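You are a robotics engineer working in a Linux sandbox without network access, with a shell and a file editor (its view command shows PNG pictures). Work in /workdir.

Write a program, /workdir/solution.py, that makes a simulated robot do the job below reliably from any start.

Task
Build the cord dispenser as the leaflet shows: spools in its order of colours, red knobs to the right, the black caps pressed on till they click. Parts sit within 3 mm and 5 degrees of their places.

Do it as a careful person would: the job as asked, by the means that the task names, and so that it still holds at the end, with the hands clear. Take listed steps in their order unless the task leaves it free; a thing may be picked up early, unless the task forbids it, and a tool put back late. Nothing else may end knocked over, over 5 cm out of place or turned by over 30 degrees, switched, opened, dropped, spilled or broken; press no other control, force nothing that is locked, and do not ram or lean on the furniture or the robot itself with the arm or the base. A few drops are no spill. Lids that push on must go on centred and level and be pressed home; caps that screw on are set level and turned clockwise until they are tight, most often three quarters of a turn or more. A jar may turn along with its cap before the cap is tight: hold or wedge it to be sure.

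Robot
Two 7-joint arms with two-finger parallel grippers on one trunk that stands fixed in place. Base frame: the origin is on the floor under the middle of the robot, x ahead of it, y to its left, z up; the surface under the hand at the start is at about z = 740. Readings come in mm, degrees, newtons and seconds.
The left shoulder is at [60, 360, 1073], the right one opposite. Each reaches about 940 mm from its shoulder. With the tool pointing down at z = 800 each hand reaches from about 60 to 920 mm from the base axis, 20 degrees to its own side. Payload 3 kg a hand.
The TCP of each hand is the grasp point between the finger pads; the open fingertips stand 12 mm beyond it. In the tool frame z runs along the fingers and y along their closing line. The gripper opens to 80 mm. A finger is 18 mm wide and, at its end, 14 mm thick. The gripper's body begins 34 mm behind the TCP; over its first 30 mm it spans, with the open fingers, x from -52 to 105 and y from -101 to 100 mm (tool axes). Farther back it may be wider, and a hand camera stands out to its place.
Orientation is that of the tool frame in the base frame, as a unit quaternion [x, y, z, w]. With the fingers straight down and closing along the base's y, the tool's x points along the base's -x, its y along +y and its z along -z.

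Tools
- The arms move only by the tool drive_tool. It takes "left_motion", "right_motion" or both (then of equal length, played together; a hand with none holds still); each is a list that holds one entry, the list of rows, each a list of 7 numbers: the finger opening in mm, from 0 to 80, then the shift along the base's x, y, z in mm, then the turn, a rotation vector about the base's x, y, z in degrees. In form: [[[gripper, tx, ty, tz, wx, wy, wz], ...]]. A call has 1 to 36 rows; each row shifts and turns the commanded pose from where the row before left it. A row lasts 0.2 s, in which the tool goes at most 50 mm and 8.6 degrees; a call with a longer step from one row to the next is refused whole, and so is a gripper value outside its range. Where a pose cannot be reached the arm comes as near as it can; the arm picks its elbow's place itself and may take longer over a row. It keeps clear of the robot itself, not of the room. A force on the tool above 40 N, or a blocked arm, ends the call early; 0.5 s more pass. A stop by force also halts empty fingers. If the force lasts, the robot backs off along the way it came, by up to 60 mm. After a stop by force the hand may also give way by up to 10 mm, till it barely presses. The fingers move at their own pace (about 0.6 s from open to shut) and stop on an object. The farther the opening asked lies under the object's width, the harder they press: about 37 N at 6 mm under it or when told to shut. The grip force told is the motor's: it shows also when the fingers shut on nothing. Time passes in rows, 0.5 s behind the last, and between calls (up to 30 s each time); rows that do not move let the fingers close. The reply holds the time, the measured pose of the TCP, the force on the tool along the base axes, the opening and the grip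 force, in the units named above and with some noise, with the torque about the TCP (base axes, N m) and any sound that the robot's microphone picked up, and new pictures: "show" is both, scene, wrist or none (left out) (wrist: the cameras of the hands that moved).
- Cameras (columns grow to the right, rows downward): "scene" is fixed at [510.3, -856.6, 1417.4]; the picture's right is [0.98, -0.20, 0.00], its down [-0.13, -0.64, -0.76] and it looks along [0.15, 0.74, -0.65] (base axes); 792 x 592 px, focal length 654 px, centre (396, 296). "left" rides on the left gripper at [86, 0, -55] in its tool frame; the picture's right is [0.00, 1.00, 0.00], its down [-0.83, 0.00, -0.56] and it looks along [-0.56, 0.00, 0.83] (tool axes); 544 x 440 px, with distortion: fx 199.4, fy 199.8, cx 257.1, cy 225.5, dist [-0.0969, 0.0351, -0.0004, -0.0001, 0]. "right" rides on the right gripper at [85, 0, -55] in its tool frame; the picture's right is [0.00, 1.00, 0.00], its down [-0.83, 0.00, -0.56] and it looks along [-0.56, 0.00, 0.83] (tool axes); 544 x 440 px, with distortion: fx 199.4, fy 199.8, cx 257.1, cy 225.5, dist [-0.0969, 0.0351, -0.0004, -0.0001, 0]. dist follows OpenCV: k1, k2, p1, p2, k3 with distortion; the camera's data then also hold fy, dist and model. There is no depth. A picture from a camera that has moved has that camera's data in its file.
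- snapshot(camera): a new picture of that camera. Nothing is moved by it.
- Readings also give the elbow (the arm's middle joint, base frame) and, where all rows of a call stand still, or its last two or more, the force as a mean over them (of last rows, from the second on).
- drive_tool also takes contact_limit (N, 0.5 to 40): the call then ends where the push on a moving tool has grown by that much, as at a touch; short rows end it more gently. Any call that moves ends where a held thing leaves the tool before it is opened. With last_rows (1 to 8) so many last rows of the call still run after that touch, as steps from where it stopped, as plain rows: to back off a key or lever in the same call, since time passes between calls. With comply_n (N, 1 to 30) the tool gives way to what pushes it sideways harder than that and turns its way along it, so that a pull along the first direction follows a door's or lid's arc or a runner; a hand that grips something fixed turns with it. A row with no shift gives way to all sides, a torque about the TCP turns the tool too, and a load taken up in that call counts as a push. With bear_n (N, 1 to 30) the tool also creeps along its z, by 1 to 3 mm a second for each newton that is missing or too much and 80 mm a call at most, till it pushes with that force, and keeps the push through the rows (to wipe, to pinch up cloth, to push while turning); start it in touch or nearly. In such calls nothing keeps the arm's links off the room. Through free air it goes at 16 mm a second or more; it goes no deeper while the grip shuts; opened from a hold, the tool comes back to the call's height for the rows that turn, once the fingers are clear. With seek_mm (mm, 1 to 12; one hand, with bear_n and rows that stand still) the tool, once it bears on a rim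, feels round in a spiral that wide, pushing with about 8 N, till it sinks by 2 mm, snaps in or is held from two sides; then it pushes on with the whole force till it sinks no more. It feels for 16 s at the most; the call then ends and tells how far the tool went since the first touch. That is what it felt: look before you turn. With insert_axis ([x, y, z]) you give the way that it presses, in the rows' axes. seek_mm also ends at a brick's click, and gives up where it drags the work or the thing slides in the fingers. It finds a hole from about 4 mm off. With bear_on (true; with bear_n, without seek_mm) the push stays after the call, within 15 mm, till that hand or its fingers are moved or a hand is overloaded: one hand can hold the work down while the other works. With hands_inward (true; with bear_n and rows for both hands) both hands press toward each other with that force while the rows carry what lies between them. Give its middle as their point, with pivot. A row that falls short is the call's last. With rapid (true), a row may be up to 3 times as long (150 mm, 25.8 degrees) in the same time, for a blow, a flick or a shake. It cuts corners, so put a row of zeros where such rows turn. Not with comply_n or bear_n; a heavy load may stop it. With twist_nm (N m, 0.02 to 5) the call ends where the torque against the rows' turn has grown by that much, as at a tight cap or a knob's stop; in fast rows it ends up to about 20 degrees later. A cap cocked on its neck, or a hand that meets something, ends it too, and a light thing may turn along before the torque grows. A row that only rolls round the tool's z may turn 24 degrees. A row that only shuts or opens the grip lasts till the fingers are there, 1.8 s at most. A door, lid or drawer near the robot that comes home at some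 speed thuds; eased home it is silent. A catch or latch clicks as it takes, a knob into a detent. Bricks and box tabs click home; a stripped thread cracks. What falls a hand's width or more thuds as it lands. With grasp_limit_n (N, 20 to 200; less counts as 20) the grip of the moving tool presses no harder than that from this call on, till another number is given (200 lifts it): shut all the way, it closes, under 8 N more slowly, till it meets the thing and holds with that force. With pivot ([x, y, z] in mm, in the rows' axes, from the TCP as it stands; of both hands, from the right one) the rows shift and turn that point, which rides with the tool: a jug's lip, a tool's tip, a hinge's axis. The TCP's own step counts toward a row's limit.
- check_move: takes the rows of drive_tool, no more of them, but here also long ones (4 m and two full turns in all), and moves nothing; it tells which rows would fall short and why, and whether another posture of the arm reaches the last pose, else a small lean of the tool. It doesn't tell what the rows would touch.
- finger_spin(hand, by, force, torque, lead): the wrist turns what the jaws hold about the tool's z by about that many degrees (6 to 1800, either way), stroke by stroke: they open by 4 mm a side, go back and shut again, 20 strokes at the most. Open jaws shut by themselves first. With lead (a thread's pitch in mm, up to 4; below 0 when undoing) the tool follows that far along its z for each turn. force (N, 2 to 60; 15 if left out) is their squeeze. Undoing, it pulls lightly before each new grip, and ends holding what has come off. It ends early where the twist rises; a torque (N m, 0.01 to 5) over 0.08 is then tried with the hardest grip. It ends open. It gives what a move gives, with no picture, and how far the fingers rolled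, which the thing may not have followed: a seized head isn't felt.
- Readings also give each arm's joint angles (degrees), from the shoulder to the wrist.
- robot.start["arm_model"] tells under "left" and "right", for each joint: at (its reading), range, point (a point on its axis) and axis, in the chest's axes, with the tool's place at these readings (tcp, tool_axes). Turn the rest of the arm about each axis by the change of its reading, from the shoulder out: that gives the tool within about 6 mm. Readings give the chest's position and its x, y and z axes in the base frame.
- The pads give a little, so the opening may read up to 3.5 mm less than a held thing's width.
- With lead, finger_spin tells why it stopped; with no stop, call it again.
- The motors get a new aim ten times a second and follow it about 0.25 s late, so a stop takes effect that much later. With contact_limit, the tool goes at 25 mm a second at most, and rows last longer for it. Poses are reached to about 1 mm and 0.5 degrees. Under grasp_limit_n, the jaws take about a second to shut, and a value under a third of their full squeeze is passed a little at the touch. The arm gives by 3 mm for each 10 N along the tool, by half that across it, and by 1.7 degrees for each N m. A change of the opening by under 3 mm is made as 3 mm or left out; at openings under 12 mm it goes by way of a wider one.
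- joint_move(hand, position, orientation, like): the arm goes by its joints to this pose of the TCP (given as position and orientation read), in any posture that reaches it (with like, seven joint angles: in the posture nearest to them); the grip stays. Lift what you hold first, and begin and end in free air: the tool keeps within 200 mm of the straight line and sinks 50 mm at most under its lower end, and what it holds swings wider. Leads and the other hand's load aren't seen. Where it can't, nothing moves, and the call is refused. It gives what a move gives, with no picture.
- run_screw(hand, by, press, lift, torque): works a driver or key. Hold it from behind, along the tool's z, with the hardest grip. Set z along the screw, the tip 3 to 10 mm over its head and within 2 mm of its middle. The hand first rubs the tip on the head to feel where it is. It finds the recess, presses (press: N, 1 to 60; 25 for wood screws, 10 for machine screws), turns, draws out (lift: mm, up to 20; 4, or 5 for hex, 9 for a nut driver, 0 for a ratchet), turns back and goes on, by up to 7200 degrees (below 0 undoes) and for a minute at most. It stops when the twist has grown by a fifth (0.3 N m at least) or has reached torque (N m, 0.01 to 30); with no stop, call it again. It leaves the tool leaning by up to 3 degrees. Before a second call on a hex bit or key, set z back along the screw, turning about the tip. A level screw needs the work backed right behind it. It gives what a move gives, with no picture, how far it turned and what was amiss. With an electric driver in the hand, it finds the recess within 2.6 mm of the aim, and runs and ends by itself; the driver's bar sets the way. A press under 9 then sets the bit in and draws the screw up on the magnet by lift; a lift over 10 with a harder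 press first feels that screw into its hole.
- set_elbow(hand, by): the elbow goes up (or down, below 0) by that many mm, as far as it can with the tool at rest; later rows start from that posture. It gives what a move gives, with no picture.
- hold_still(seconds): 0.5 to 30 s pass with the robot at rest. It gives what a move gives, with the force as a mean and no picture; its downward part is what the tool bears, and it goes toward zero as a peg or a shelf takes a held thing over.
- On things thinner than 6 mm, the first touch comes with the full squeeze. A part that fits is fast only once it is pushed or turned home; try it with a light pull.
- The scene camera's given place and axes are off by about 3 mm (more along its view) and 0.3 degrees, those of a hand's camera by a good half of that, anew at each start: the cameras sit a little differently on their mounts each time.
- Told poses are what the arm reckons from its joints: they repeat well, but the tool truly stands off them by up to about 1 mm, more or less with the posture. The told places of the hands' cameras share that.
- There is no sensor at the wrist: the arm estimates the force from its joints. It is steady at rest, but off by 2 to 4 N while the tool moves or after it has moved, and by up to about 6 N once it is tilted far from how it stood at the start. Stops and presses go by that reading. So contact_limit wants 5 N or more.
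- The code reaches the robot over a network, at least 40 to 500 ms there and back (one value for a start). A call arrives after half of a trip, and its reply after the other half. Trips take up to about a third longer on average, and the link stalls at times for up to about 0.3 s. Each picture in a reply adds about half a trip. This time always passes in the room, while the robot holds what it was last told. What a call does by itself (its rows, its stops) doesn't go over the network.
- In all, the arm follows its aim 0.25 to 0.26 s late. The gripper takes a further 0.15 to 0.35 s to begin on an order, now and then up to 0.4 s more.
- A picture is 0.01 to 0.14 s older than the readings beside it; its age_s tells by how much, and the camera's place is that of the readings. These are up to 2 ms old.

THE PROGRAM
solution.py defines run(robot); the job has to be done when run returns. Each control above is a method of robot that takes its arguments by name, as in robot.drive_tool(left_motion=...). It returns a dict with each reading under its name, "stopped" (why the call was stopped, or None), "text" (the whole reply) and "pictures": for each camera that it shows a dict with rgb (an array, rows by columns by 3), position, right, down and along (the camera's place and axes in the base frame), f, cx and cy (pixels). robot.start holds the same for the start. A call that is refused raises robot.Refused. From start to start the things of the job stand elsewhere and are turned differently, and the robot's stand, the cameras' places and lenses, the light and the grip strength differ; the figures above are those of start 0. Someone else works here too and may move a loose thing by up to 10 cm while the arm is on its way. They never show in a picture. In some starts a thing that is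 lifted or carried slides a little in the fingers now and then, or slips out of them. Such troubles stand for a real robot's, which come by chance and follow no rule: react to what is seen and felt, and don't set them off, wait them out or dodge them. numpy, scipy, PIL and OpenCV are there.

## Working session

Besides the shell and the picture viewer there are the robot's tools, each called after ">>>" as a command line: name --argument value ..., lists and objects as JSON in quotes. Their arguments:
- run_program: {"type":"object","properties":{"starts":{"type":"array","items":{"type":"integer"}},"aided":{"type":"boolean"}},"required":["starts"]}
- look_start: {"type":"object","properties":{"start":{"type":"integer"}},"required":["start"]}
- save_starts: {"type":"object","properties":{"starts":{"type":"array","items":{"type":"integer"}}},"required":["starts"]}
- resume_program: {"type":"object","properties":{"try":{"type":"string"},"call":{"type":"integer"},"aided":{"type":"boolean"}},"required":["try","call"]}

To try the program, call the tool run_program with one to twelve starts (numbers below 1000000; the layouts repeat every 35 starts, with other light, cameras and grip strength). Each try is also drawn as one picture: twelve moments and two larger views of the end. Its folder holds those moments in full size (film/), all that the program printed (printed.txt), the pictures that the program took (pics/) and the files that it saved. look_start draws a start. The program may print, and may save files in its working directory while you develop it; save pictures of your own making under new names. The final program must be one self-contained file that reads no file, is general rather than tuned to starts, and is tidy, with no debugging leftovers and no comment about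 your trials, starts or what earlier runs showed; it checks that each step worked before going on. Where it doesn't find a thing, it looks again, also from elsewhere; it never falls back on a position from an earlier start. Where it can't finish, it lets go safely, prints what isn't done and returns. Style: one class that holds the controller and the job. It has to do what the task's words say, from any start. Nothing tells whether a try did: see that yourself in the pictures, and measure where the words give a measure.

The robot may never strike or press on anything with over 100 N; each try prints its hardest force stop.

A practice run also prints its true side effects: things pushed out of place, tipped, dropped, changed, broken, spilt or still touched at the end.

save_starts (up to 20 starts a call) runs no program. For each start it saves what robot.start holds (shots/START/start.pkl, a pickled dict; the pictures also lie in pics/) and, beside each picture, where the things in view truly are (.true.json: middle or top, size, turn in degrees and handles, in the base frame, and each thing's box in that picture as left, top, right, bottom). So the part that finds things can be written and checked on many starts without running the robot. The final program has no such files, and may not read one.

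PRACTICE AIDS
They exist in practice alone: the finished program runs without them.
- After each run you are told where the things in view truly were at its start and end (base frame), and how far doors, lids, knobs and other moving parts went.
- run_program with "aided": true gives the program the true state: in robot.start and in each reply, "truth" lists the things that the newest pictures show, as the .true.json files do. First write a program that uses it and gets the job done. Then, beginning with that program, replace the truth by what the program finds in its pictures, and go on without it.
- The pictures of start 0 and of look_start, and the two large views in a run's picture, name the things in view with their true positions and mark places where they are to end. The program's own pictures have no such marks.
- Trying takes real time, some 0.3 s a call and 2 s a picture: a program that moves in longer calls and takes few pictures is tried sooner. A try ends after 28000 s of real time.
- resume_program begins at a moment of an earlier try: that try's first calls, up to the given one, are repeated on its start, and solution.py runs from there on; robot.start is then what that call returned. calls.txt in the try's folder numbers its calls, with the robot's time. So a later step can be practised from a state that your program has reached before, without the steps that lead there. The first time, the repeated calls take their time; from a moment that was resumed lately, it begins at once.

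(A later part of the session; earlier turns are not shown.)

```bash
cd /workdir; sed -n 520,1040p dev/job.py
```

```text
            views.append(self.look_from(hand, pose_at((ahead, y + aside, 970), heading, -12)))
        if self.table is None:
            self.table = find_table_edge(views)[0]
        headings = np.arange(-150.0, -29.0, 2)
        self.rod_board = find_rectangles(views, ROD_BOARD_HALF, warmth, (BOARD_TOP, TABLE), headings)[0][0]
        boards = find_rectangles(views, SPOOL_BOARD_HALF, warmth, (BOARD_TOP, TABLE), headings, 12)
        board = max(boards, key=lambda found: found[1] - (distance(found[0], self.rod_board) < 170))[0]
        if self.spool_board is None or distance(board, self.spool_board) > 6:
            self.spool_board = board
        self.seek_plinth(views)
        for part in self.parts:
            if not part.lost and part.local is None and not (self.load and self.load.part is part):
                if all(distance(pose, part.pose) > 15 for pose in self.sightings(part, views)):
                    part.lost = True
        for part in self.parts:
            if part.lost and part.pose is not None:
                self.place_roughly(part, views)
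        return views

    def seek_plinth(self, views):
        pose, _ = find_rectangles(views, PLINTH_HALF, darkness, (PLINTH_TOP, TABLE + 2), np.arange(-150.0, -29.0, 2))[0]
        if self.plinth is None or distance(pose, self.plinth) > 14 or abs(pose[3] - self.plinth[3]) > 6:
            self.move_plinth(pose)
            self.plinth_seen_by = None

    def move_plinth(self, pose):
        self.plinth = pose
        for part in self.parts:
            if part.seat is not None:
                part.goal = compose(pose, part.seat)
            if part.local is not None:
                part.pose = compose(pose, part.local)

    def see_plinth(self, hand, again=False):
        """Measures the plinth, and the spools on it, with this hand's camera. The first time, it measures the camera too."""
        if self.plinth_seen_by == hand and not again:
            return None
        first = hand not in self.calibrated and not self.load
        spread = [5, 5, 1, 3] + ([3, 3, 3, 0.25, 0.25, 0.25] if first else [0] * 6)
        slots = [np.sign(cheek.seat[0]) for cheek in self.cheeks if cheek.local is None]

        def model(numbers, view):
            outline = plinth_outline(pose_at(numbers[:3], numbers[3]), mounted(view, numbers[4:]), slots)
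            return np.vstack([outline, pad_outline(view)]) if first else outline

        for attempt in range(5):
            if attempt > 1:
                self.survey(attempt)
            views = [self.screened(self.look_at(hand, self.plinth[:3], self.plinth[3] + 90 + SIDES[hand] * turn, 200 + 15 * attempt))
                     for turn in ((90, 45, 0) if first else (65, 0))]
            for offsets in ([(0, 0, 0)], product((0, -11, 11), (0, -11, 11), (0, -5, 5))):
                numbers, score = best_of(fit(views, model, np.r_[self.plinth[:2] + (x, y), PLINTH_TOP, self.plinth[3] + turn, self.mount[hand]],
                                             spread) for x, y, turn in offsets)
                if score > 0.7:
                    break
            if score > 0.55:
                self.mount[hand], self.plinth_seen_by = numbers[4:], hand
                self.calibrated |= {hand} if first else set()
                self.move_plinth(pose_at(numbers[:3], numbers[3]))
                views = [mounted(view, self.mount[hand]) for view in views]
                self.check_spools(views)
                return views
            self.seek_plinth([mounted(views[-1], self.mount[hand])])
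        raise Setback("the plinth is not to be found")

    def plinth_stays(self, view):
        slots = [np.sign(cheek.seat[0]) for cheek in self.cheeks if cheek.local is None]
        pose, score = fit([self.screened(view)], lambda pose, view: plinth_outline(pose, view, slots), self.plinth, [3, 3, 0, 2, 0, 0],
                          widths=(5, 3, 2))
        shift = np.cross((pose - self.plinth)[:3], unit(self.plinth[:3] - view.eye))
        return score > 0.55 and np.linalg.norm(shift) < 1.8 and abs(pose[3] - self.plinth[3]) < 1.2

    def check_spools(self, views):
        """Sees whether the spools that were laid are still there, and where along their rows."""
        for spool in self.spools.values():
            if spool.local is None:
                continue
            shares = [coverage(self.screened(view, spool), spool.colour, spool.pose, 12, 13.9) for view in views]
            clear = [view for view, share in zip(views, shares) if share is not None]
            if clear and max(share or 0 for share in shares) < 0.3 and not self.has_rod(spool):
                spool.local, spool.lost = None, True
            elif clear:
                self.find_along(clear, spool, spool_outline, lambda view: chroma(view, spool.colour))

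    def find_along(self, views, part, outline, channel):
        """Measures where along its row a spool or a knob lies, and tells how well that fits."""
        local, score = best_of(fit(views, lambda local, view: outline(compose(self.plinth, local), view),
                                   shifted(part.local, along * X), [4, 0.3, 0.3, 0, 0, 0], channel, swell=0.6)
                               for along in (0, -5, 5))
        if score > 0.4:
            self.put_along(part, local[0])
        return score

    def put_along(self, part, x):
        part.local = np.r_[x, part.seat[1:]]
        part.pose, part.lost = compose(self.plinth, part.local), False

    def cheek_error(self, cheek, views):
        """The cheek's pose as seen from its goal; None if it is not near there."""
        pose, score = fit([self.screened(view, cheek) for view in views], cheek_outline, cheek.goal, [1.5, 1.5, 3, 1, 3, 0],
                          widths=(5, 3, 2))
        return relative(cheek.goal, pose) if score > 0.4 else None

    def cheek_stands(self, cheek, views):
        error = self.cheek_error(cheek, views)
        if error is not None and np.abs(error[:5]).max() < 2.2:
            return True
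        cheek.local, cheek.lost = None, error is None
        cheek.pose = cheek.goal if error is None else compose(cheek.goal, error)
        return False

    def threaded(self, rod):
        return on_line(rod, rod.pose[:3])

    def strain(self, site):
        """By how much the arms would have to overreach if the plinth stood here."""
        return max(stretch("left", compose(site, pose_at((SPOOL_PITCH, ROW_Y, 20)))) - REACH + 8,
                   stretch("right", compose(site, pose_at((-SLOT_X, 0, 25), 90, 8))) - REACH + 8, 0)

    def plinth_site(self):
        """The nearest place, square to the table's edge, at which the plinth is best reached and to which it can be slid."""
        sites = [pose_at((*point_on(self.table, (x, y, 0))[:2], PLINTH_TOP), self.table[3] - 90)
                 for x in np.arange(PLINTH_HALF[1] + 14, 280, 6) for y in np.arange(-300, 150, 6)]
        others = self.obstacles(lambda part: part.local is not None, table=False, plinth=False)
        for site in sorted(sites, key=lambda site: self.strain(site) + 0.03 * distance(site, self.plinth)):
            if not any(overlap(boxes_at(self.plinth + (site - self.plinth) * share, PLINTH_SHAPE, margin), others)
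                       for share, margin in ((1, 13), (0.75, 5), (0.5, 3), (0.25, 0))):
                return site
        return self.plinth

    def lookalikes(self, part):
        """The poses of known parts that might be taken for this one: those of its colour, and for a cap the spools' shadows."""
        return [mate.pose for mate in self.standing(part) if mate.colour == part.colour or part.kind is CAP and mate.kind is SPOOL]

    def sightings(self, part, views):
        """The poses at which these views suggest the part, the likeliest first."""
        if part.kind is CHEEK:
            found = [(compose(self.rod_board, pose_at((x, 55, 33), 90)), 0) for x in (-40, 40)]
        else:
            found = [(pose_at(place), abs(np.log(width / part.kind.blob)) + 0.15 * np.linalg.norm(unit(view.eye - place)[:2]))
                     for view in views for place, width in find_blobs(view, part.colour, TABLE + 24)
                     if 0.6 < width / part.kind.blob < 1.35 and 0 < point_in(self.table, place)[0] < 400]
        known = self.lookalikes(part)
        last = self.spool_board if part.pose is None and part.kind in (SPOOL, CAP) else part.pose
        poses = []
        for pose, _ in sorted(found, key=lambda item: item[1] + (0 if last is None else distance(item[0], last) / 600)):
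            if all(distance(pose, taken) > 24 for taken in known + poses):
                poses.append(pose)
        return poses

    def place_roughly(self, part, views):
        best = 0.3
        for guess in self.sightings(part, views)[:4]:
            pose, score = guess, 1.0
            if part.kind is not CHEEK:
                view = min(views, key=lambda view: distance(view.eye, guess) + 999 * ~in_sight(view, guess[:3]))
                pose, score = part.kind.measure([view], part, guess)
            if score > best:
                part.pose, part.lost, part.rough, best = pose, False, True, score
            if best > 0.7:
                break

    def locate(self, part):
        """Measures the part from close by: where it was last seen, else wherever a survey suggests it."""
        for attempt in range(4):
            guesses = self.sightings(part, self.survey(attempt - 1))[:3] if attempt else [part.pose] * (part.pose is not None)
            for guess in guesses:
                pose = self.examine(part, guess)
                if pose is not None:
                    moved = not attempt and not part.lost and distance(pose, part.pose) > 15
                    part.pose, part.lost, part.rough = pose, False, False
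                    if not moved:
                        return
                    break
            else:
                part.local, part.lost = None, True
        raise Setback(f"{part.name} is not to be found")

    def examine(self, part, guess):
        usual = "left" if part.kind in (SPOOL, CAP) else "right"
        hand = min(HANDS, key=lambda hand: max(stretch(hand, pose_at(guess[:3])), REACH + 40) + 30 * (hand != usual))
        gap = 170 if part.kind in (CHEEK, ROD) else 140
        for _ in range(3):
            view = self.look_at(hand, guess[:3], bearing(hand, guess), gap)
            place = guess[:3] if part.kind is CHEEK else self.unclaimed_blob(view, part, guess)
            if place is None:
                return None
            near, guess = distance(place, guess) < 25, pose_at(place, *guess[3:])
            if near:
                break
        views = [view, self.look_at(hand, guess[:3], bearing(hand, guess) + 70 * SIDES[hand], gap)]
        pose, score = part.kind.measure([self.screened(view, part) for view in views], part, guess)
        if score < 0.42 or not TABLE < pose[2] < TABLE + 90:
            return None
        if part.kind is CAP:
            pose = self.facing_bore(hand, pose)
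        return pose

    def unclaimed_blob(self, view, part, guess):
        known = self.lookalikes(part)
        places = [place for place, width in find_blobs(view, part.colour, guess[2])
                  if 0.6 < width / part.kind.blob < 1.35 and distance(place, guess) < 160 and point_in(self.table, place)[0] > 0
                  and all(distance(place, pose) > 18 for pose in known)]
        return min(places, key=lambda place: distance(place, guess), default=None)

    def facing_bore(self, hand, cap):
        """The cap's pose with its x toward the bore, found by a look at one of its ends."""
        heading = min((cap[3], cap[3] + 180), key=lambda heading: abs(wrist_turn(hand, pose_at(cap[:3], heading))))
        view = self.look_at(hand, cap[:3], heading, 140, 8)
        end = np.sign(point_in(cap, view.eye)[0])
        return cap if (hollowness(view, cap, end) > 0.27) == (end > 0) else compose(cap, pose_at((0, 0, 0), 180))

    # ------------------------------------------------------ gripping, carrying

    def obstacles(self, ignored=lambda part: False, table=True, plinth=True):
        """The boxes of all that is known to stand about."""
        things = [(self.spool_board, [((0, 0, -4), (*SPOOL_BOARD_HALF, 4))]), (self.rod_board, [((0, 0, -4), (*ROD_BOARD_HALF, 4))]),
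                  (self.leaflet, [((30, 0, 150), (30, 185, 150))]), (self.plinth if plinth else None, PLINTH_SHAPE),
                  (pose_at(TABLE * Z), [((0, 0, -100 if table else -3000), (2000, 2000, 100))]),
                  *((part.pose, part.kind.shape) for part in self.standing() if not ignored(part))]
        return np.vstack([boxes_at(pose, shape) for pose, shape in things if pose is not None])

    def standing(self, without=None):
        return [part for part in self.parts if not part.lost and part is not without and not (self.load and self.load.part is part)]

    def screened(self, view, without=None):
        """The view, told which parts may hide something from it."""
        poses = [(part.pose, part.kind) for part in self.standing(without) if not part.rough]
        if self.load:
            poses.append((compose(self.measured(self.load.hand), self.load.held), self.load.part.kind))
        view.blocks = [(compose(pose, pose_at(middle)), np.add(half, -1.5 if kind is SPOOL else 0.5))
                       for pose, kind in poses for middle, half in kind.shape if distance(pose, view.eye) < 350]
        return view

    def plan(self, part, start, goals, hands, hopeful=False):
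        """The best hand and grasp to take the part from start to all the goals; hopeful leaves out what is only roughly known."""
        plans, obstacles = [], self.obstacles(lambda mate: mate is part or hopeful and mate.rough)
        for (rank, hand), grasp in product(enumerate(hands), part.kind.grasps):
            here = best_hold(hand, part, [start], grasp.pose, grasp.width, obstacles)
            there = here and (best_hold(hand, part, goals, grasp.pose, grasp.width, obstacles, here[1]) if goals else here)
            if there:
                plans.append(Record(cost=here[0] + there[0] + grasp.penalty + 20 * rank, hand=hand, grasp=grasp,
                                             start=start, pose=here[1]))
        return min(plans, key=lambda plan: plan.cost, default=None)

    def resting_places(self, part):
        """Free poses in which the part can be left to be gripped anew: empty cradles, then the table."""
        obstacles = self.obstacles(lambda mate: mate is part, table=False)
        if part.kind is SPOOL:
            cradles = [compose(self.spool_board, cradle) for cradle in self.cradles]
            yield from sorted((cradle for cradle in cradles if all(distance(cradle, mate.pose) > 35 for mate in self.standing())),
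                              key=lambda cradle: distance(cradle, part.pose))
        places = [point_on(self.table, (x, y, 0)) for x in range(70, 330, 35) for y in range(-560, 240, 35)]
        places.sort(key=lambda place: distance(place, part.pose) + distance(place, part.goal))
        for height, pitch, roll in part.kind.rests:
            poses = (pose_at(place + height * Z, heading, pitch, roll) for place in places for heading in (0, 90, 180, -90))
            yield from islice((pose for pose in poses if not overlap(boxes_at(pose, part.kind.shape, 22), obstacles)), 48)

    def fetch(self, part, hands, seats, located=False):
        """Picks the part up so that it can go to these poses on the plinth, setting it down on the way if need be."""
        for _ in range(3):
            if not located:
                self.locate(part)
            goals, located = [compose(self.plinth, seat) for seat in seats], False
            plan = self.plan(part, part.pose, goals, hands)
            if not plan and self.plan(part, part.pose, goals, hands, hopeful=True):
                for mate in self.standing(part):
                    if mate.rough and distance(mate.pose, part.pose) < 130:
                        self.locate(mate)
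                plan = self.plan(part, part.pose, goals, hands)
            if plan:
                self.pick(part, plan)
                return plan.hand
            nearest = sorted(HANDS, key=lambda hand: stretch(hand, pose_at(part.pose[:3])))
            for rest in self.resting_places(part):
                plan = self.plan(part, part.pose, [rest], nearest)
                if plan and self.plan(part, settled(part, rest), goals, hands):
                    self.pick(part, plan)
                    self.set_down(rest)
                    break
            else:
                break
        raise Setback(f"no way to grip {part.name}")

    def close_on(self, part, plan, together=False):
        """Lowers the open fingers round the part and shuts them."""
        hand, width = plan.hand, plan.grasp.width
        rise = heights(boxes_at(plan.start, part.kind.shape))[1] + 18 - plan.pose[2]
        above = shifted(plan.pose, rise * way_out(plan.pose))
        self.travel(hand, above, together=together, opening=width + FINGER_ROOM + 6 * (part.kind is CHEEK), rest=2)
        self.correct(hand, above, 1.0)
        if self.move(hand, plan.pose, feel=11, rest=2):
            self.correct(hand, plan.pose, 1.2 if part.kind is SPOOL else 0.7)
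        if distance(self.measured(hand), plan.pose) > 3.5 or not -3.5 < self.grip(hand, 0) - width < 2.5:
            part.bad_grasps.append(plan.pose)
            self.open_and_leave(hand, width)
            raise Setback(f"the fingers did not get hold of {part.name}")

    def take(self, part, plan):
        """Notes how the part sits between the shut fingers."""
        held = compose(relative(self.measured(plan.hand), plan.pose) * [1, 0, 1, 0, 1, 0], inverse(plan.grasp.pose))
        self.load = Record(hand=plan.hand, part=part, width=plan.grasp.width, origin=plan.start, gripped=held, held=held)
        part.local = None

    def pick(self, part, plan):
        self.close_on(part, plan)
        self.take(part, plan)
        if part.kind is SPOOL and abs(plan.start[2] - SPOOL_CRADLE_LEVEL) < 1.2 and not plan.start[4]:
            self.cradles.append(relative(self.spool_board, plan.start))
        self.drive_on(plan.hand, 24 * Z, speed=10)

    def note_slide(self, view):
        """Allows for it if a held cheek or rod has slid in the fingers; spools and caps are set by feel."""
        if self.load and self.load.part.kind in (CHEEK, ROD):
            view.blocks = []
            held, score = measure_slide(view, self.load.part, self.load.gripped)
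            if score > 0.55:
                self.load.held = held

    def holding_at(self, pose, near=None):
        """The hand's pose at which the held part has this pose: the best one, or the one most like near."""
        load = self.load
        best = near is None and best_hold(load.hand, load.part, [pose], inverse(load.held), load.width, self.obstacles(),
                                          self.aim[load.hand])
        if best:
            return best[1]
        options = [way[0] for way in holds(load.hand, load.part, [pose], inverse(load.held))]
        if not options:
            raise Setback(f"{load.part.name} cannot be taken there")
        return min(options, key=lambda hold: angle_between(hold, self.aim[load.hand] if near is None else near))

    def arrive(self, hand, where):
        """Takes the hand to where() near the plinth, and sees whether the plinth and the held part are still as they were."""
        self.see_plinth(hand)
        view = self.travel(hand, where(), show=True)
        if not self.plinth_stays(view):
            self.see_plinth(hand, again=True)
            view = self.travel(hand, where(), show=True)
        self.note_slide(view)

    def set_down(self, pose):
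        hand, kind = self.load.hand, self.load.part.kind
        self.note_slide(self.travel(hand, shifted(self.holding_at(pose), 40 * Z), show=kind in (CHEEK, ROD)))
        target = self.holding_at(pose)
        if kind is CHEEK and pose[2] > TABLE + 35 and abs(axes_of(*pose[3:])[2, 2]) > 0.9:
            self.ease_in(hand, target)
        else:
            self.settle(hand, shifted(target, 18 * Z), speed=8)
            self.move(hand, target, feel=8, rest=2)
        self.let_go(settled(self.load.part, pose))

    def let_go(self, pose, local=None):
        load, self.load = self.load, None
        load.part.pose, load.part.local, load.part.lost = pose, local, False
        self.open_and_leave(load.hand, load.width)

    def open_and_leave(self, hand, width):
        self.opening[hand] = width + FINGER_ROOM
        self.play(hand, self.rows(hand, [], rest=5) + self.rows(hand, [shifted(self.aim[hand], 42 * way_out(self.aim[hand]))], 10))

    def lose(self):
        """The held part is gone; it is to be sought under the hand."""
        load, self.load = self.load, None
        load.part.pose, load.part.lost = compose(self.measured(load.hand), load.held), True
        if load.part.kind is not ROD or not self.threaded(load.part):
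            load.part.pose[2] = TABLE + 22

    # ---------------------------------------------------------------- looking

    def find_mount(self, hand):
        """A first measure of how the hand's camera sits, from its own finger pads."""
        picture = self.reading["pictures"][hand]
        self.gains[hand] = white_balance(picture)
        view = make_view(picture, self.reading[hand + "_position"], self.reading[hand + "_grip_width"], np.zeros(6))
        self.mount[hand] = best_of(fit([view], lambda mount, view: pad_outline(mounted(view, mount)), [0.8 * a, b, 0.6 * a, 0, 0, 0],
                                       [4, 4, 4, 0.1, 0.1, 0.2], widths=(5, 3, 2, 2)) for a, b in product((-3, 0, 3), repeat=2))[0]

    def view(self, hand):
        return make_view(self.reading["pictures"][hand], self.reading[hand + "_position"], self.reading[hand + "_grip_width"],
                         self.mount[hand], self.gains[hand])

    def look_from(self, hand, pose):
        """A picture from this pose, or from as near it as the hand can safely go."""
        while stretch(hand, pose) > REACH - 6:
            pose = shifted(pose, 5 * unit(SHOULDERS[hand] - pose[:3]) * [1, 1, 0])
        while pose[2] < 1000 and not self.free(hand, [pose], 80):
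            pose = shifted(pose, 8 * Z)
        return self.travel(hand, pose, opening=80, show=True)

    def look_at(self, hand, target, heading, gap, pitch=0.0):
        ahead = axes_of(heading, pitch) @ DOWN @ (CAMERA_PLACE + gap * CAMERA_AXES[:, 2])
        return self.look_from(hand, pose_at(target - ahead, heading, pitch))

    # ----------------------------------------------------------------- moving

    def measured(self, hand):
        axes = Rotation.from_quat(self.reading[hand + "_orientation"]).as_matrix() @ DOWN
        return pose_from(self.reading[hand + "_position"], axes, self.aim[hand][3])

    def rows(self, hand, poses, speed=40, spin=7.5, rest=0, start=None):
        """Rows that lead the hand through these poses, each with the pose at which it leaves the hand."""
        rows, last = [], self.aim[hand] if start is None else start
        for pose in poses:
            pose = unwound(hand, last, pose)
            turn = max(abs(pose[3] - last[3]), angle_between(last, pose)) + np.abs(pose[4:] - last[4:]).max() / 2
            for step in blend(last, pose, int(max(distance(last, pose) / speed, turn / spin)) + 2)[1:]:
                twist = Rotation.from_matrix(axes_of(*step[3:]) @ axes_of(*last[3:]).T).as_rotvec()
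                rows.append(([self.opening[hand], *(step - last)[:3], *np.degrees(twist)], step))
                last = step
        return rows + [([self.opening[hand], 0, 0, 0, 0, 0, 0], last)] * rest

    def drive(self, rows, **options):
        """Plays each hand's rows, and tells whether they were stopped."""
        try:
            self.reading = self.robot.drive_tool(
                **{hand + "_motion": [[[float(value) for value in row] for row, _ in own]] for hand, own in rows.items()}, **options)
        except self.robot.Refused as refusal:
            raise Setback(str(refusal))
        self.clicks += any(line.startswith("heard") and ("snap" in line or "click" in line) for line in self.reading["text"].splitlines())
        for hand, own in rows.items():
            self.aim[hand] = own[-1][1]
            if self.reading["stopped"]:
                self.aim[hand] = self.measured(hand)
        if self.load and (self.reading[self.load.hand + "_grip_width"] < self.load.width - 5
                          or "left the tool" in (self.reading["stopped"] or "")):
            name = self.load.part.name
            self.lose()
            raise Setback(f"{name} slipped out of the fingers")
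        return bool(self.reading["stopped"])

    def play(self, hand, rows, feel=None, show=False):
        """With feel, it goes slowly and gives False where it meets that many newtons; with show, it ends with a picture."""
        for first in range(0, len(rows), 36):
            options = {"contact_limit": feel} if feel else {"show": "wrist"} if show and first + 36 >= len(rows) else {}
            if self.drive({hand: rows[first:first + 36]}, **options):
                if feel:
                    return False
                raise Setback(f"the {hand} hand was stopped: {self.reading['stopped']}")
        return True

    def move(self, hand, *poses, speed=40, spin=7.5, rest=0, feel=None):
        return self.play(hand, self.rows(hand, poses, min(speed, 4) if feel else speed, spin, rest), feel)

    def move_both(self, goals, speed, rest=0):
        """Moves the hands together, and tells whether they were stopped."""
        rows = {hand: self.rows(hand, [goals[hand]], speed) for hand in HANDS}
        count = max(map(len, rows.values())) + rest
        return self.drive({hand: own + self.rows(hand, [], rest=count - len(own), start=own[-1][1]) for hand, own in rows.items()})

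    def drive_on(self, hand, shift, **options):
        return self.move(hand, shifted(self.aim[hand], shift), **options)

    def settle(self, hand, pose, **options):
        self.move(hand, pose, rest=2, **options)
        self.correct(hand, pose)

    def correct(self, hand, pose, leeway=0.5):
        """Brings the hand from near this pose to within leeway of it, if its joints allow."""
        if distance(self.aim[hand], pose) > 0.1:
            self.move(hand, pose, speed=8, rest=2)
        for _ in range(4):
            error = unwound(hand, self.aim[hand], pose) - self.measured(hand)
            if np.abs(error / [1, 1, 1, 0.7, 0.7, 0.7]).max() < leeway or np.abs(error).max() > 8:
                break
            self.move(hand, self.aim[hand] + 0.7 * error, speed=8, rest=2)
        if distance(self.measured(hand), pose) > 3 or angle_between(self.measured(hand), pose) > 3:
            raise Setback(f"the {hand} hand does not reach its place")
        self.aim[hand] = (self.measured(hand) + unwound(hand, self.aim[hand], pose)) / 2

    def grip(self, hand, opening):
        self.opening[hand] = opening
        self.move(hand, rest=5)
        return self.reading[hand + "_grip_width"]

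    def free(self, hand, poses, opening):
        """Whether the hand, and what it holds, keeps well clear of everything at these poses, even if that sinks in the fingers."""
        obstacles = np.vstack([self.obstacles(), boxes_at(pose_at((0, 0, TABLE)), [((0, 0, 0), (2000, 2000, 32))])])
        for pose in poses:
            boxes = [boxes_at(pose, hand_shape(opening), 8)]
            if self.load and self.load.hand == hand:
                held = compose(pose, self.load.held)
                boxes += [boxes_at(shifted(held, -sunk * Z), self.load.part.kind.shape, 8) for sunk in (0, 18)]
            if overlap(np.vstack(boxes), obstacles):
                return False
        return True

    def travel(self, hand, pose, together=False, opening=None, rest=0, show=False):
        """Goes up as far as needed, across and down to this pose. Unless the hands work together, the other makes way."""
        start = self.aim[hand]
        pose = unwound(hand, start, pose)
        path = blend(start, pose, int(distance(start, pose) / 14 + abs(pose[3] - start[3]) / 8) + 2)
        gaps = path[:, :2] - self.aim[other(hand)][:2]
        if not together and ((np.linalg.norm(gaps, axis=1) < 270) | (SIDES[hand] * gaps[:, 1] > -150)).any():
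            self.park(other(hand))
        loaded = self.load and self.load.hand == hand
        opening = self.opening[hand] if loaded or opening is None else opening
        for level in np.arange(min(start[2], pose[2], 1000), 1008, 8):
            path[:, 2] = np.linspace(max(start[2], level), max(pose[2], level), len(path))
            if self.free(hand, path, max(opening, self.opening[hand])):
                break
        rows = self.rows(hand, [path[0]], 20, rest=1) if path[0, 2] > start[2] + 1 else []
        self.opening[hand] = opening
        descends = path[-1, 2] > pose[2] + 1
        rows += self.rows(hand, [path[-1]], 28 if loaded else 40, 6 if loaded else 7.5, 2 * descends, rows[-1][1] if rows else None)
        rows += self.rows(hand, [pose], 12, rest=2 if show else rest, start=rows[-1][1])
        self.play(hand, rows, show=show)
        if (show or rest > 1) and (distance(self.measured(hand), pose) > 2 or angle_between(self.measured(hand), pose) > 1.5):
            self.aim[hand] = self.measured(hand)
        return self.view(hand) if show else None

    def park(self, hand):
        if distance(self.aim[hand], PARKING[hand]) > 5:
            self.travel(hand, PARKING[hand], together=True, opening=80)


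def run(robot):
    Assembler(robot).build()
```

```bash
cd /workdir; cat dev/core.py
```

```text
import cv2
import numpy as np
from scipy.spatial.transform import Rotation

HANDS = ("left", "right")
X, Y, Z = np.eye(3)
DOWN = np.diag([-1.0, 1.0, -1.0])

# The hand camera as it is meant to sit in the tool frame.
CAMERA_PLACE = np.array([85.0, 0.0, -55.0])
CAMERA_AXES = Rotation.from_euler("YZ", [-34.2, 90], degrees=True).as_matrix()
PALM_TINT = np.array([1.03, 1.0, 0.94])


class Record:
    """A plain bundle of named values."""

    def __init__(self, **values):
        self.__dict__.update(values)


# ---------------------------------------------------------------- geometry

def unit(v):
    return v / np.maximum(np.linalg.norm(v, axis=-1, keepdims=True), 1e-9)


def wrap(angle, period=360.0):
    return (angle + period / 2) % period - period / 2


def turned(rotvec):
    return Rotation.from_rotvec(np.radians(rotvec)).as_matrix()


def axes_of(heading, pitch=0.0, roll=0.0):
    """Axes whose x points along heading and rises by pitch, rolled about the level heading."""
    (ch, cp, cr), (sh, sp, sr) = np.cos(np.radians([heading, pitch, roll])), np.sin(np.radians([heading, pitch, roll]))
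    return (np.array([[ch, -sh, 0], [sh, ch, 0], [0, 0, 1]]) @ np.array([[1, 0, 0], [0, cr, -sr], [0, sr, cr]])
            @ np.array([[cp, 0, -sp], [0, 1, 0], [sp, 0, cp]]))


def pose_from(place, axes, near=0.0):
    """The pose (x, y, z, heading, pitch, roll) of a frame, its heading within half a turn of near."""
    level = np.hypot(axes[0, 1], axes[1, 1])
    if level > 1e-6:
        angles = np.arctan2([-axes[0, 1], axes[2, 0], axes[2, 1]], [axes[1, 1], axes[2, 2], level])
    else:
        angles = np.arctan2([axes[1, 0], 0, axes[2, 1]], [axes[0, 0], 1, 0])
    heading, pitch, roll = np.degrees(angles)
    return np.array([*place, near + wrap(heading - near), pitch, roll])


def pose_at(place, heading=0.0, pitch=0.0, roll=0.0):
    return np.array([*place, heading, pitch, roll], float)


def point_on(pose, local):
    return pose[:3] + np.asarray(local, float) @ axes_of(*pose[3:]).T


def point_in(pose, point):
    return (np.asarray(point, float) - pose[:3]) @ axes_of(*pose[3:])


def compose(pose, local):
    return pose_from(point_on(pose, local[:3]), axes_of(*pose[3:]) @ axes_of(*local[3:]), pose[3] + local[3])


def relative(pose, other):
    return pose_from(point_in(pose, other[:3]), axes_of(*pose[3:]).T @ axes_of(*other[3:]), other[3] - pose[3])


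def inverse(pose):
    return relative(pose, np.zeros(6))


def shifted(pose, shift):
    return pose + np.r_[shift, 0, 0, 0]


def distance(a, b):
    return np.linalg.norm(a[:3] - b[:3])


def angle_between(a, b):
    return np.degrees(np.arccos(np.clip((np.sum(axes_of(*a[3:]) * axes_of(*b[3:])) - 1) / 2, -1, 1)))


def blend(start, end, count):
    """So many poses from start to end, over which the lean and the twist about the leaning axis change evenly."""
    def split(pose):
        axes = axes_of(*pose[3:])
        lean = unit(np.cross(Z, axes[:, 2])) * np.degrees(np.arccos(min(axes[2, 2], 1)))
        return np.r_[pose[:3], lean, pose_from(pose[:3], turned(-lean) @ axes, pose[3])[3]]

    return np.array([pose_from(step[:3], turned(step[3:6]) @ axes_of(step[6]), step[6])
                     for step in np.linspace(split(start), split(end), count)])


def boxes_at(pose, shape, margin=0.0):
    """A shape is a list of boxes (middle, half size); placed at a pose, each becomes a row of middle, axes and half size."""
    axes = axes_of(*pose[3:])
    return np.array([[pose[:3] + axes @ middle, *axes.T, np.add(half, margin)] for middle, half in shape])


def overlap(these, those):
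    """Whether any of these placed boxes cuts into any of those."""
    a, b = np.broadcast_arrays(these[:, None], those[None])
    across = np.cross(a[..., 1:4, None, :], b[..., None, 1:4, :]).reshape(*a.shape[:2], 9, 3)
    ways = np.concatenate([a[..., 1:4, :], b[..., 1:4, :], across], -2).swapaxes(-1, -2)
    gap = np.abs((a - b)[..., :1, :] @ ways) - sum(box[..., 4:, :] @ np.abs(box[..., 1:4, :] @ ways) for box in (a, b))
    return (gap.max(-1) < 1e-6).any()


# ----------------------------------------------------------------- cameras
# A hand's frame has x the way its camera faces, y along the closing line and z from the fingers to the wrist.

def white_balance(picture):
    """Gains that take out a hand camera's colour cast, judged by the grey palm at the foot of its picture."""
    rgb = np.asarray(picture["rgb"])
    rows, columns = rgb.shape[:2]
    palm = np.median(rgb[-rows // 11:-5, columns // 4:-columns // 4].reshape(-1, 3), 0) + 1
    return np.clip(PALM_TINT * palm[1] / palm, 0.75, 1.33)


def make_view(picture, tcp, opening, mount, gains=1.0):
    told = Rotation.from_matrix(np.array([picture["right"], picture["down"], picture["along"]], float).T).as_matrix()
    rgb = (np.asarray(picture["rgb"]) * gains / 255).astype(np.float32)
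    view = Record(
        rgb=rgb, light=cv2.GaussianBlur(rgb ** 2.2, (0, 0), 0.6),
        tcp=np.array(tcp, float), tool=told @ CAMERA_AXES.T, opening=opening, blocks=[], tints={},
        focal=np.array([picture["f"], picture.get("fy", picture["f"])]),
        centre=np.array([picture["cx"], picture["cy"]]), lens=np.array(picture.get("dist", np.zeros(5)), float))
    view.hand = pose_from(view.tcp, view.tool @ DOWN)
    return mounted(view, mount)


def mounted(view, mount):
    view.eye = view.tcp + view.tool @ (CAMERA_PLACE + mount[:3])
    view.axes = view.tool @ CAMERA_AXES @ turned(mount[3:])
    return view


def project(view, points):
    q = (points - view.eye) @ view.axes
    depth = np.maximum(q[..., 2], 1.0)
    x, y = q[..., 0] / depth, q[..., 1] / depth
    r = np.minimum(x * x + y * y, 9.0)
    k1, k2, p1, p2, k3 = view.lens
    gain = 1 + r * (k1 + r * (k2 + r * k3))
    return np.stack([x * gain + 2 * p1 * x * y + p2 * (r + 2 * x * x),
                     y * gain + p1 * (r + 2 * y * y) + 2 * p2 * x * y], -1) * view.focal + view.centre


def ray_through(view, uv):
    (fx, fy), (cx, cy) = view.focal, view.centre
    flat = cv2.undistortPointsIter(np.reshape(uv, (-1, 1, 2)).astype(float), np.array([[fx, 0, cx], [0, fy, cy], [0, 0, 1]]),
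                                   view.lens, None, None, (cv2.TERM_CRITERIA_COUNT, 25, 0))[:, 0]
    return np.c_[flat, np.ones(len(flat))] @ view.axes.T


def ground(view, uv, level):
    """Where the rays through these pixels meet the given height."""
    rays = ray_through(view, uv)
    return view.eye + rays * ((level - view.eye[2]) / np.minimum(rays[:, 2:], -0.02))


def behind(eye, points, pose, half):
    """Whether a box stands between the eye and each point."""
    start = point_in(pose, eye)
    way = point_in(pose, points) - start
    way = np.where(np.abs(way) < 1e-6, 1e-6, way)
    a, b = (-np.asarray(half) - start) / way, (np.asarray(half) - start) / way
    enter, leave = np.minimum(a, b).max(-1), np.maximum(a, b).min(-1)
    return (enter < leave) & (enter > 0) & (enter < 1)


def hand_screens(opening):
    """The boxes of the palm and the fingers that hide things from the hand's camera."""
    boxes = [((0, 0, 74), (28, 102, 41))]
    for side in (-1, 1):
        boxes += [((0, side * (opening / 2 + 8.6), -2), (11, 7.4, 11)), ((0, side * (opening / 2 + 16), 22), (13, 12, 14))]
    return boxes


def in_sight(view, points):
    uv = project(view, points)
    seen = ((uv > 4) & (uv < np.array(view.rgb.shape[1::-1]) - 5)).all(-1)
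    eye, local = point_in(view.hand, view.eye), point_in(view.hand, points)
    for middle, half in hand_screens(view.opening):
        seen &= ~behind(eye, local, pose_at(middle, 0), half)
    for pose, half in view.blocks:
        seen &= ~behind(view.eye, points, pose, half)
    return seen


def sample(image, uv):
    flat = uv.reshape(len(uv), -1, 2).astype(np.float32)
    values = cv2.remap(image, flat[..., 0], flat[..., 1], cv2.INTER_LINEAR, borderMode=cv2.BORDER_REPLICATE)
    return values.reshape(uv.shape[:-1] + image.shape[2:])


# ------------------------------------------------------------ edge fitting
# An outline is an array of rows: point, tangent, outward way, sign of the outward change (0: any), whether it shows.

def edge(a, b, out, count, sign=1, shows=True, inset=0.04):
    a, b = np.array(a, float), np.array(b, float)
    rows = np.empty((count, 11))
    rows[:, :3] = a + (b - a) * np.linspace(inset, 1 - inset, count)[:, None]
    rows[:, 3:] = [*(b - a) / np.linalg.norm(b - a), *out, sign, shows]
    return rows


def arc(centre, u, v, radius, angles, out=None, sign=1, shows=True):
    c, s = np.cos(angles)[:, None], np.sin(angles)[:, None]
    rows = np.empty((len(angles), 11))
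    rows[:, :3], rows[:, 3:6] = centre + radius * (c * u + s * v), c * v - s * u
    rows[:, 6:9] = c * u + s * v if out is None else out
    rows[:, 9], rows[:, 10] = sign, shows
    return rows


def placed(pose, parts):
    rows, axes = np.vstack(parts), axes_of(*pose[3:])
    rows[:, :9] = (rows[:, :9].reshape(-1, 3) @ axes.T).reshape(-1, 9)
    rows[:, :3] += pose[:3]
    return rows


def find_edges(view, image, outline, width, floor):
    """For each point of an outline the nearest clear edge across it: its place, normal and contrast."""
    points = outline[:, :3]
    uv = project(view, points)
    along = unit(project(view, points + 0.5 * outline[:, 3:6]) - uv)
    normal = np.stack([-along[:, 1], along[:, 0]], 1)
    normal *= np.where(((project(view, points + 0.5 * outline[:, 6:9]) - uv) * normal).sum(1) < 0, -1, 1)[:, None]
    steps = np.arange(-width - 2, width + 2.01, 0.5)
    grid = (uv[:, None, None] + steps[None, :, None, None] * normal[:, None, None]
            + np.array([-1.2, 0, 1.2])[None, None, :, None] * along[:, None, None])
    profile = sample(image, grid).mean(2).reshape(len(uv), len(steps), -1)
    change = profile[:, 2:] - profile[:, :-2]
    sign = outline[:, 9:10]
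    slope = np.where(sign == 0, np.sqrt((change ** 2).mean(2)), change.mean(2) * sign)
    contrast = slope / (np.abs(profile[:, 1:-1]).mean(2) + floor)
    steps = steps[1:-1]
    peak = np.zeros(slope.shape, bool)
    peak[:, 1:-1] = (slope[:, 1:-1] >= slope[:, :-2]) & (slope[:, 1:-1] > slope[:, 2:])
    merit = np.where(peak & (np.abs(steps) <= width), contrast * np.exp(-0.8 * (steps / width) ** 2), 0)
    row, best = np.arange(len(uv)), np.clip(merit.argmax(1), 1, len(steps) - 2)
    a, b, c = (slope[row, best + k] for k in (-1, 0, 1))
    offset = steps[best] + np.clip(0.25 * (a - c) / np.minimum(a - 2 * b + c, -1e-9), -0.5, 0.5)
    return uv + offset[:, None] * normal, normal, np.where(merit[row, best] > 0, contrast[row, best], 0)


def fit(views, model, guess, spread, channel=None, widths=(8, 6, 4, 3, 2), swell=0.01):
    """Adjusts the numbers in guess, each within about its spread, until model(numbers, view) lies on the edges seen.

    The edges are sought in the light, or in a channel that runs from about 0 to 1. They may all lie some swell pixels
    outside or inside the outline. Returns the numbers and, for the worst view, the share of the outline that found an edge.
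    """
    guess, spread = np.r_[guess, 0.0], np.r_[spread, swell]
    numbers, free = guess.copy(), np.flatnonzero(spread > 0)
    images = [channel(view) if channel else view.light for view in views]
    floor, weak = (0.7, 0.05) if channel else (0.015, 0.04)

    def misses(values):
        return [((project(view, model(values[:-1], view)[keep, :3]) - uv) * normal).sum(1) + values[-1]
                for view, (keep, uv, normal, _) in zip(views, found)]

    for width in widths:
        found = []
        for view, image in zip(views, images):
            outline = model(numbers[:-1], view)
            keep = (outline[:, 10] > 1) | (outline[:, 10] > 0) & in_sight(view, outline[:, :3])
            if keep.sum() < 6:
                return guess[:-1], 0.0
            found.append((keep, *find_edges(view, image, outline[keep], width, floor)))
        trust = np.concatenate([np.clip(f[3] / weak - 0.5, 0, 2) / 2 for f in found])
        miss = np.concatenate(misses(numbers))
        slopes = np.stack([(np.concatenate(misses(numbers + 0.02 * step)) - miss) / 0.02
                           for step in np.eye(len(numbers))[free]], 1)
        for _ in range(4):
            weight = trust / (1 + (miss / max(0.3, width / 5)) ** 2) / 0.3 ** 2
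            step = np.linalg.solve(slopes.T @ (slopes * weight[:, None]) + np.diag(spread[free] ** -2.0),
                                   slopes.T @ (weight * miss) + (numbers - guess)[free] / spread[free] ** 2)
            numbers[free] -= step
            miss = miss - slopes @ step
    return numbers[:-1], min(np.mean((np.abs(m) < 1.0) & (f[3] > weak)) for m, f in zip(misses(numbers), found))


# ---------------------------------------------------------------- outlines

PLINTH_HALF = np.array([91.8, 63.75])
PLINTH_HEIGHT = 28.0
SLOT_X = 73.5
CHEEK_HALF = np.array([50.0, 4.5, 30.5])
ROW_Y = 28.0
ROD_TIP = 179.0


def pad_outline(view):
    parts = []
    for side in (1, -1):
        inner, outer = side * (view.opening / 2 + 1), side * (view.opening / 2 + 9.4)
        parts += [edge((-8.75, inner, -9.57), (-8.75, outer, -9.57), -Z, 6, 1, 2, 0.2),
                  edge((-8.75, outer, -9.57), (-8.75, outer, 4.44), side * Y, 8, 1, 2, 0.15),
                  edge((-8.75, outer, 4.44), (10.93, outer, 4.44), side * Y, 8, 1, 2, 0.15),
                  edge((10.93, inner, 4.44), (10.93, outer, 4.44), X, 6, 1, 2, 0.2)]
    return placed(view.hand, parts)


def plinth_outline(pose, view, open_slots=()):
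    """The plinth's frame lies in the middle of its top, x to the right and y to the back."""
    (a, b), low, eye = PLINTH_HALF, -25.8, point_in(pose, view.eye)
    parts = []
    for s in (1, -1):
        parts += [edge((-a, s * b, 0), (a, s * b, 0), s * Y, 30, 1, eye[1] * s < b - 3),
                  edge((-a, s * b, low), (a, s * b, low), s * Y - Z, 30, 1, eye[1] * s > b + 15),
                  edge((s * a, -b, 0), (s * a, b, 0), s * X, 24, 1, eye[0] * s < a - 3),
                  edge((s * a, -b, low), (s * a, b, low), s * X - Z, 24, 1, eye[0] * s > a + 15)]
        for t in (1, -1):
            parts.append(edge((s * a, t * b, low + 2), (s * a, t * b, -2), s * X + t * Y, 5, 1,
                              (eye[0] * s > a) != (eye[1] * t > b)))
    for s in open_slots:
        inner, outer, half = s * 68.23, s * 80.5, 51.55
        parts += [edge((outer, -half, 0), (outer, half, 0), s * X, 16),
                  edge((inner, -half, 0), (inner, half, 0), -s * X, 16, 1, eye[0] * s > 38),
                  *(edge((inner, t * half, 0), (outer, t * half, 0), t * Y, 3) for t in (1, -1))]
    return placed(pose, parts)


def cheek_outline(pose, view, depth=44.0):
    """A cheek's frame lies in its middle, x along it and y through it; depth is how much of its height is in the open."""
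    (a, b, top), eye = CHEEK_HALF, point_in(pose, view.eye)
    face, end = np.copysign(b, eye[1]), np.copysign(a, eye[0])
    parts = []
    for s in (1, -1):
        parts += [edge((-a, s * b, top), (a, s * b, top), s * Y, 20, 0),
                  edge((s * a, -b, top), (s * a, b, top), s * X, 5, 0, inset=0.2),
                  edge((-end, s * b, top), (-end, s * b, top - depth), -end * X, 10, 0, eye[1] * s > 30),
                  edge((end, s * b, top), (end, s * b, top - depth), s * Y, 10, 0, abs(eye[0]) > a + 15 or eye[1] * s > 30),
                  arc((s * ROW_Y, face, 0.5), X, Z, 4.0, np.arange(12) * np.pi / 6, None, 0, abs(eye[1]) > 0.45 * eye[2])]
    if depth >= 2 * top:
        parts += [edge((end, -b, -top), (end, b, -top), -Z, 8, 0, abs(eye[0]) > a + 15, 0.2),
                  edge((-a, face, -top), (a, face, -top), -Z, 20, 0, abs(eye[1]) > 30)]
    return placed(pose, parts)


def cylinder_outline(pose, view, half, radius, flange=0.0, sign=-1, count=10):
    """The outline of a cylinder along the x of pose; between flanges that stand so far above it only its near side shows."""
    eye = point_in(pose, view.eye)
    u = unit(eye * [0, 1, 1] + 1e-6 * Z)
    v = np.cross(X, u)
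    rim = np.arccos(min(radius / (np.hypot(*eye[1:]) + 1e-6), 0.9))
    parts = []
    for s in (-1, 1):
        side, facing = np.cos(rim) * u + s * np.sin(rim) * v, eye[0] * s > half
        angles = np.linspace(-0.8, 0.8, 13) * rim + np.pi * (facing and not flange)
        parts += [edge(radius * side - half * X, radius * side + half * X, side, count, sign, inset=1.5 / count),
                  arc(s * half * X, u, v, radius + flange * facing, angles, s * X, sign)]
    return placed(pose, parts)


def spool_outline(pose, view):
    return cylinder_outline(pose, view, 15.6, 13.9, 0.8)


def button_outline(pose, view, sign=-1):
    """The outline of a cap or of a rod's knob."""
    return cylinder_outline(pose, view, 8.4, 9.9, 0, sign)


def shaft_outline(pose, view):
    """A rod's frame lies in the middle of its knob, x toward its tip."""
    shaft = cylinder_outline(compose(pose, pose_at((100, 0, 0), 0)), view, 82, 3.3, 0, -1, 14)
    tip = cylinder_outline(compose(pose, pose_at((ROD_TIP - 3.7, 0, 0), 0)), view, 3, 3.1)
    return np.vstack([shaft[:14], shaft[27:41], tip[-13:]])
```

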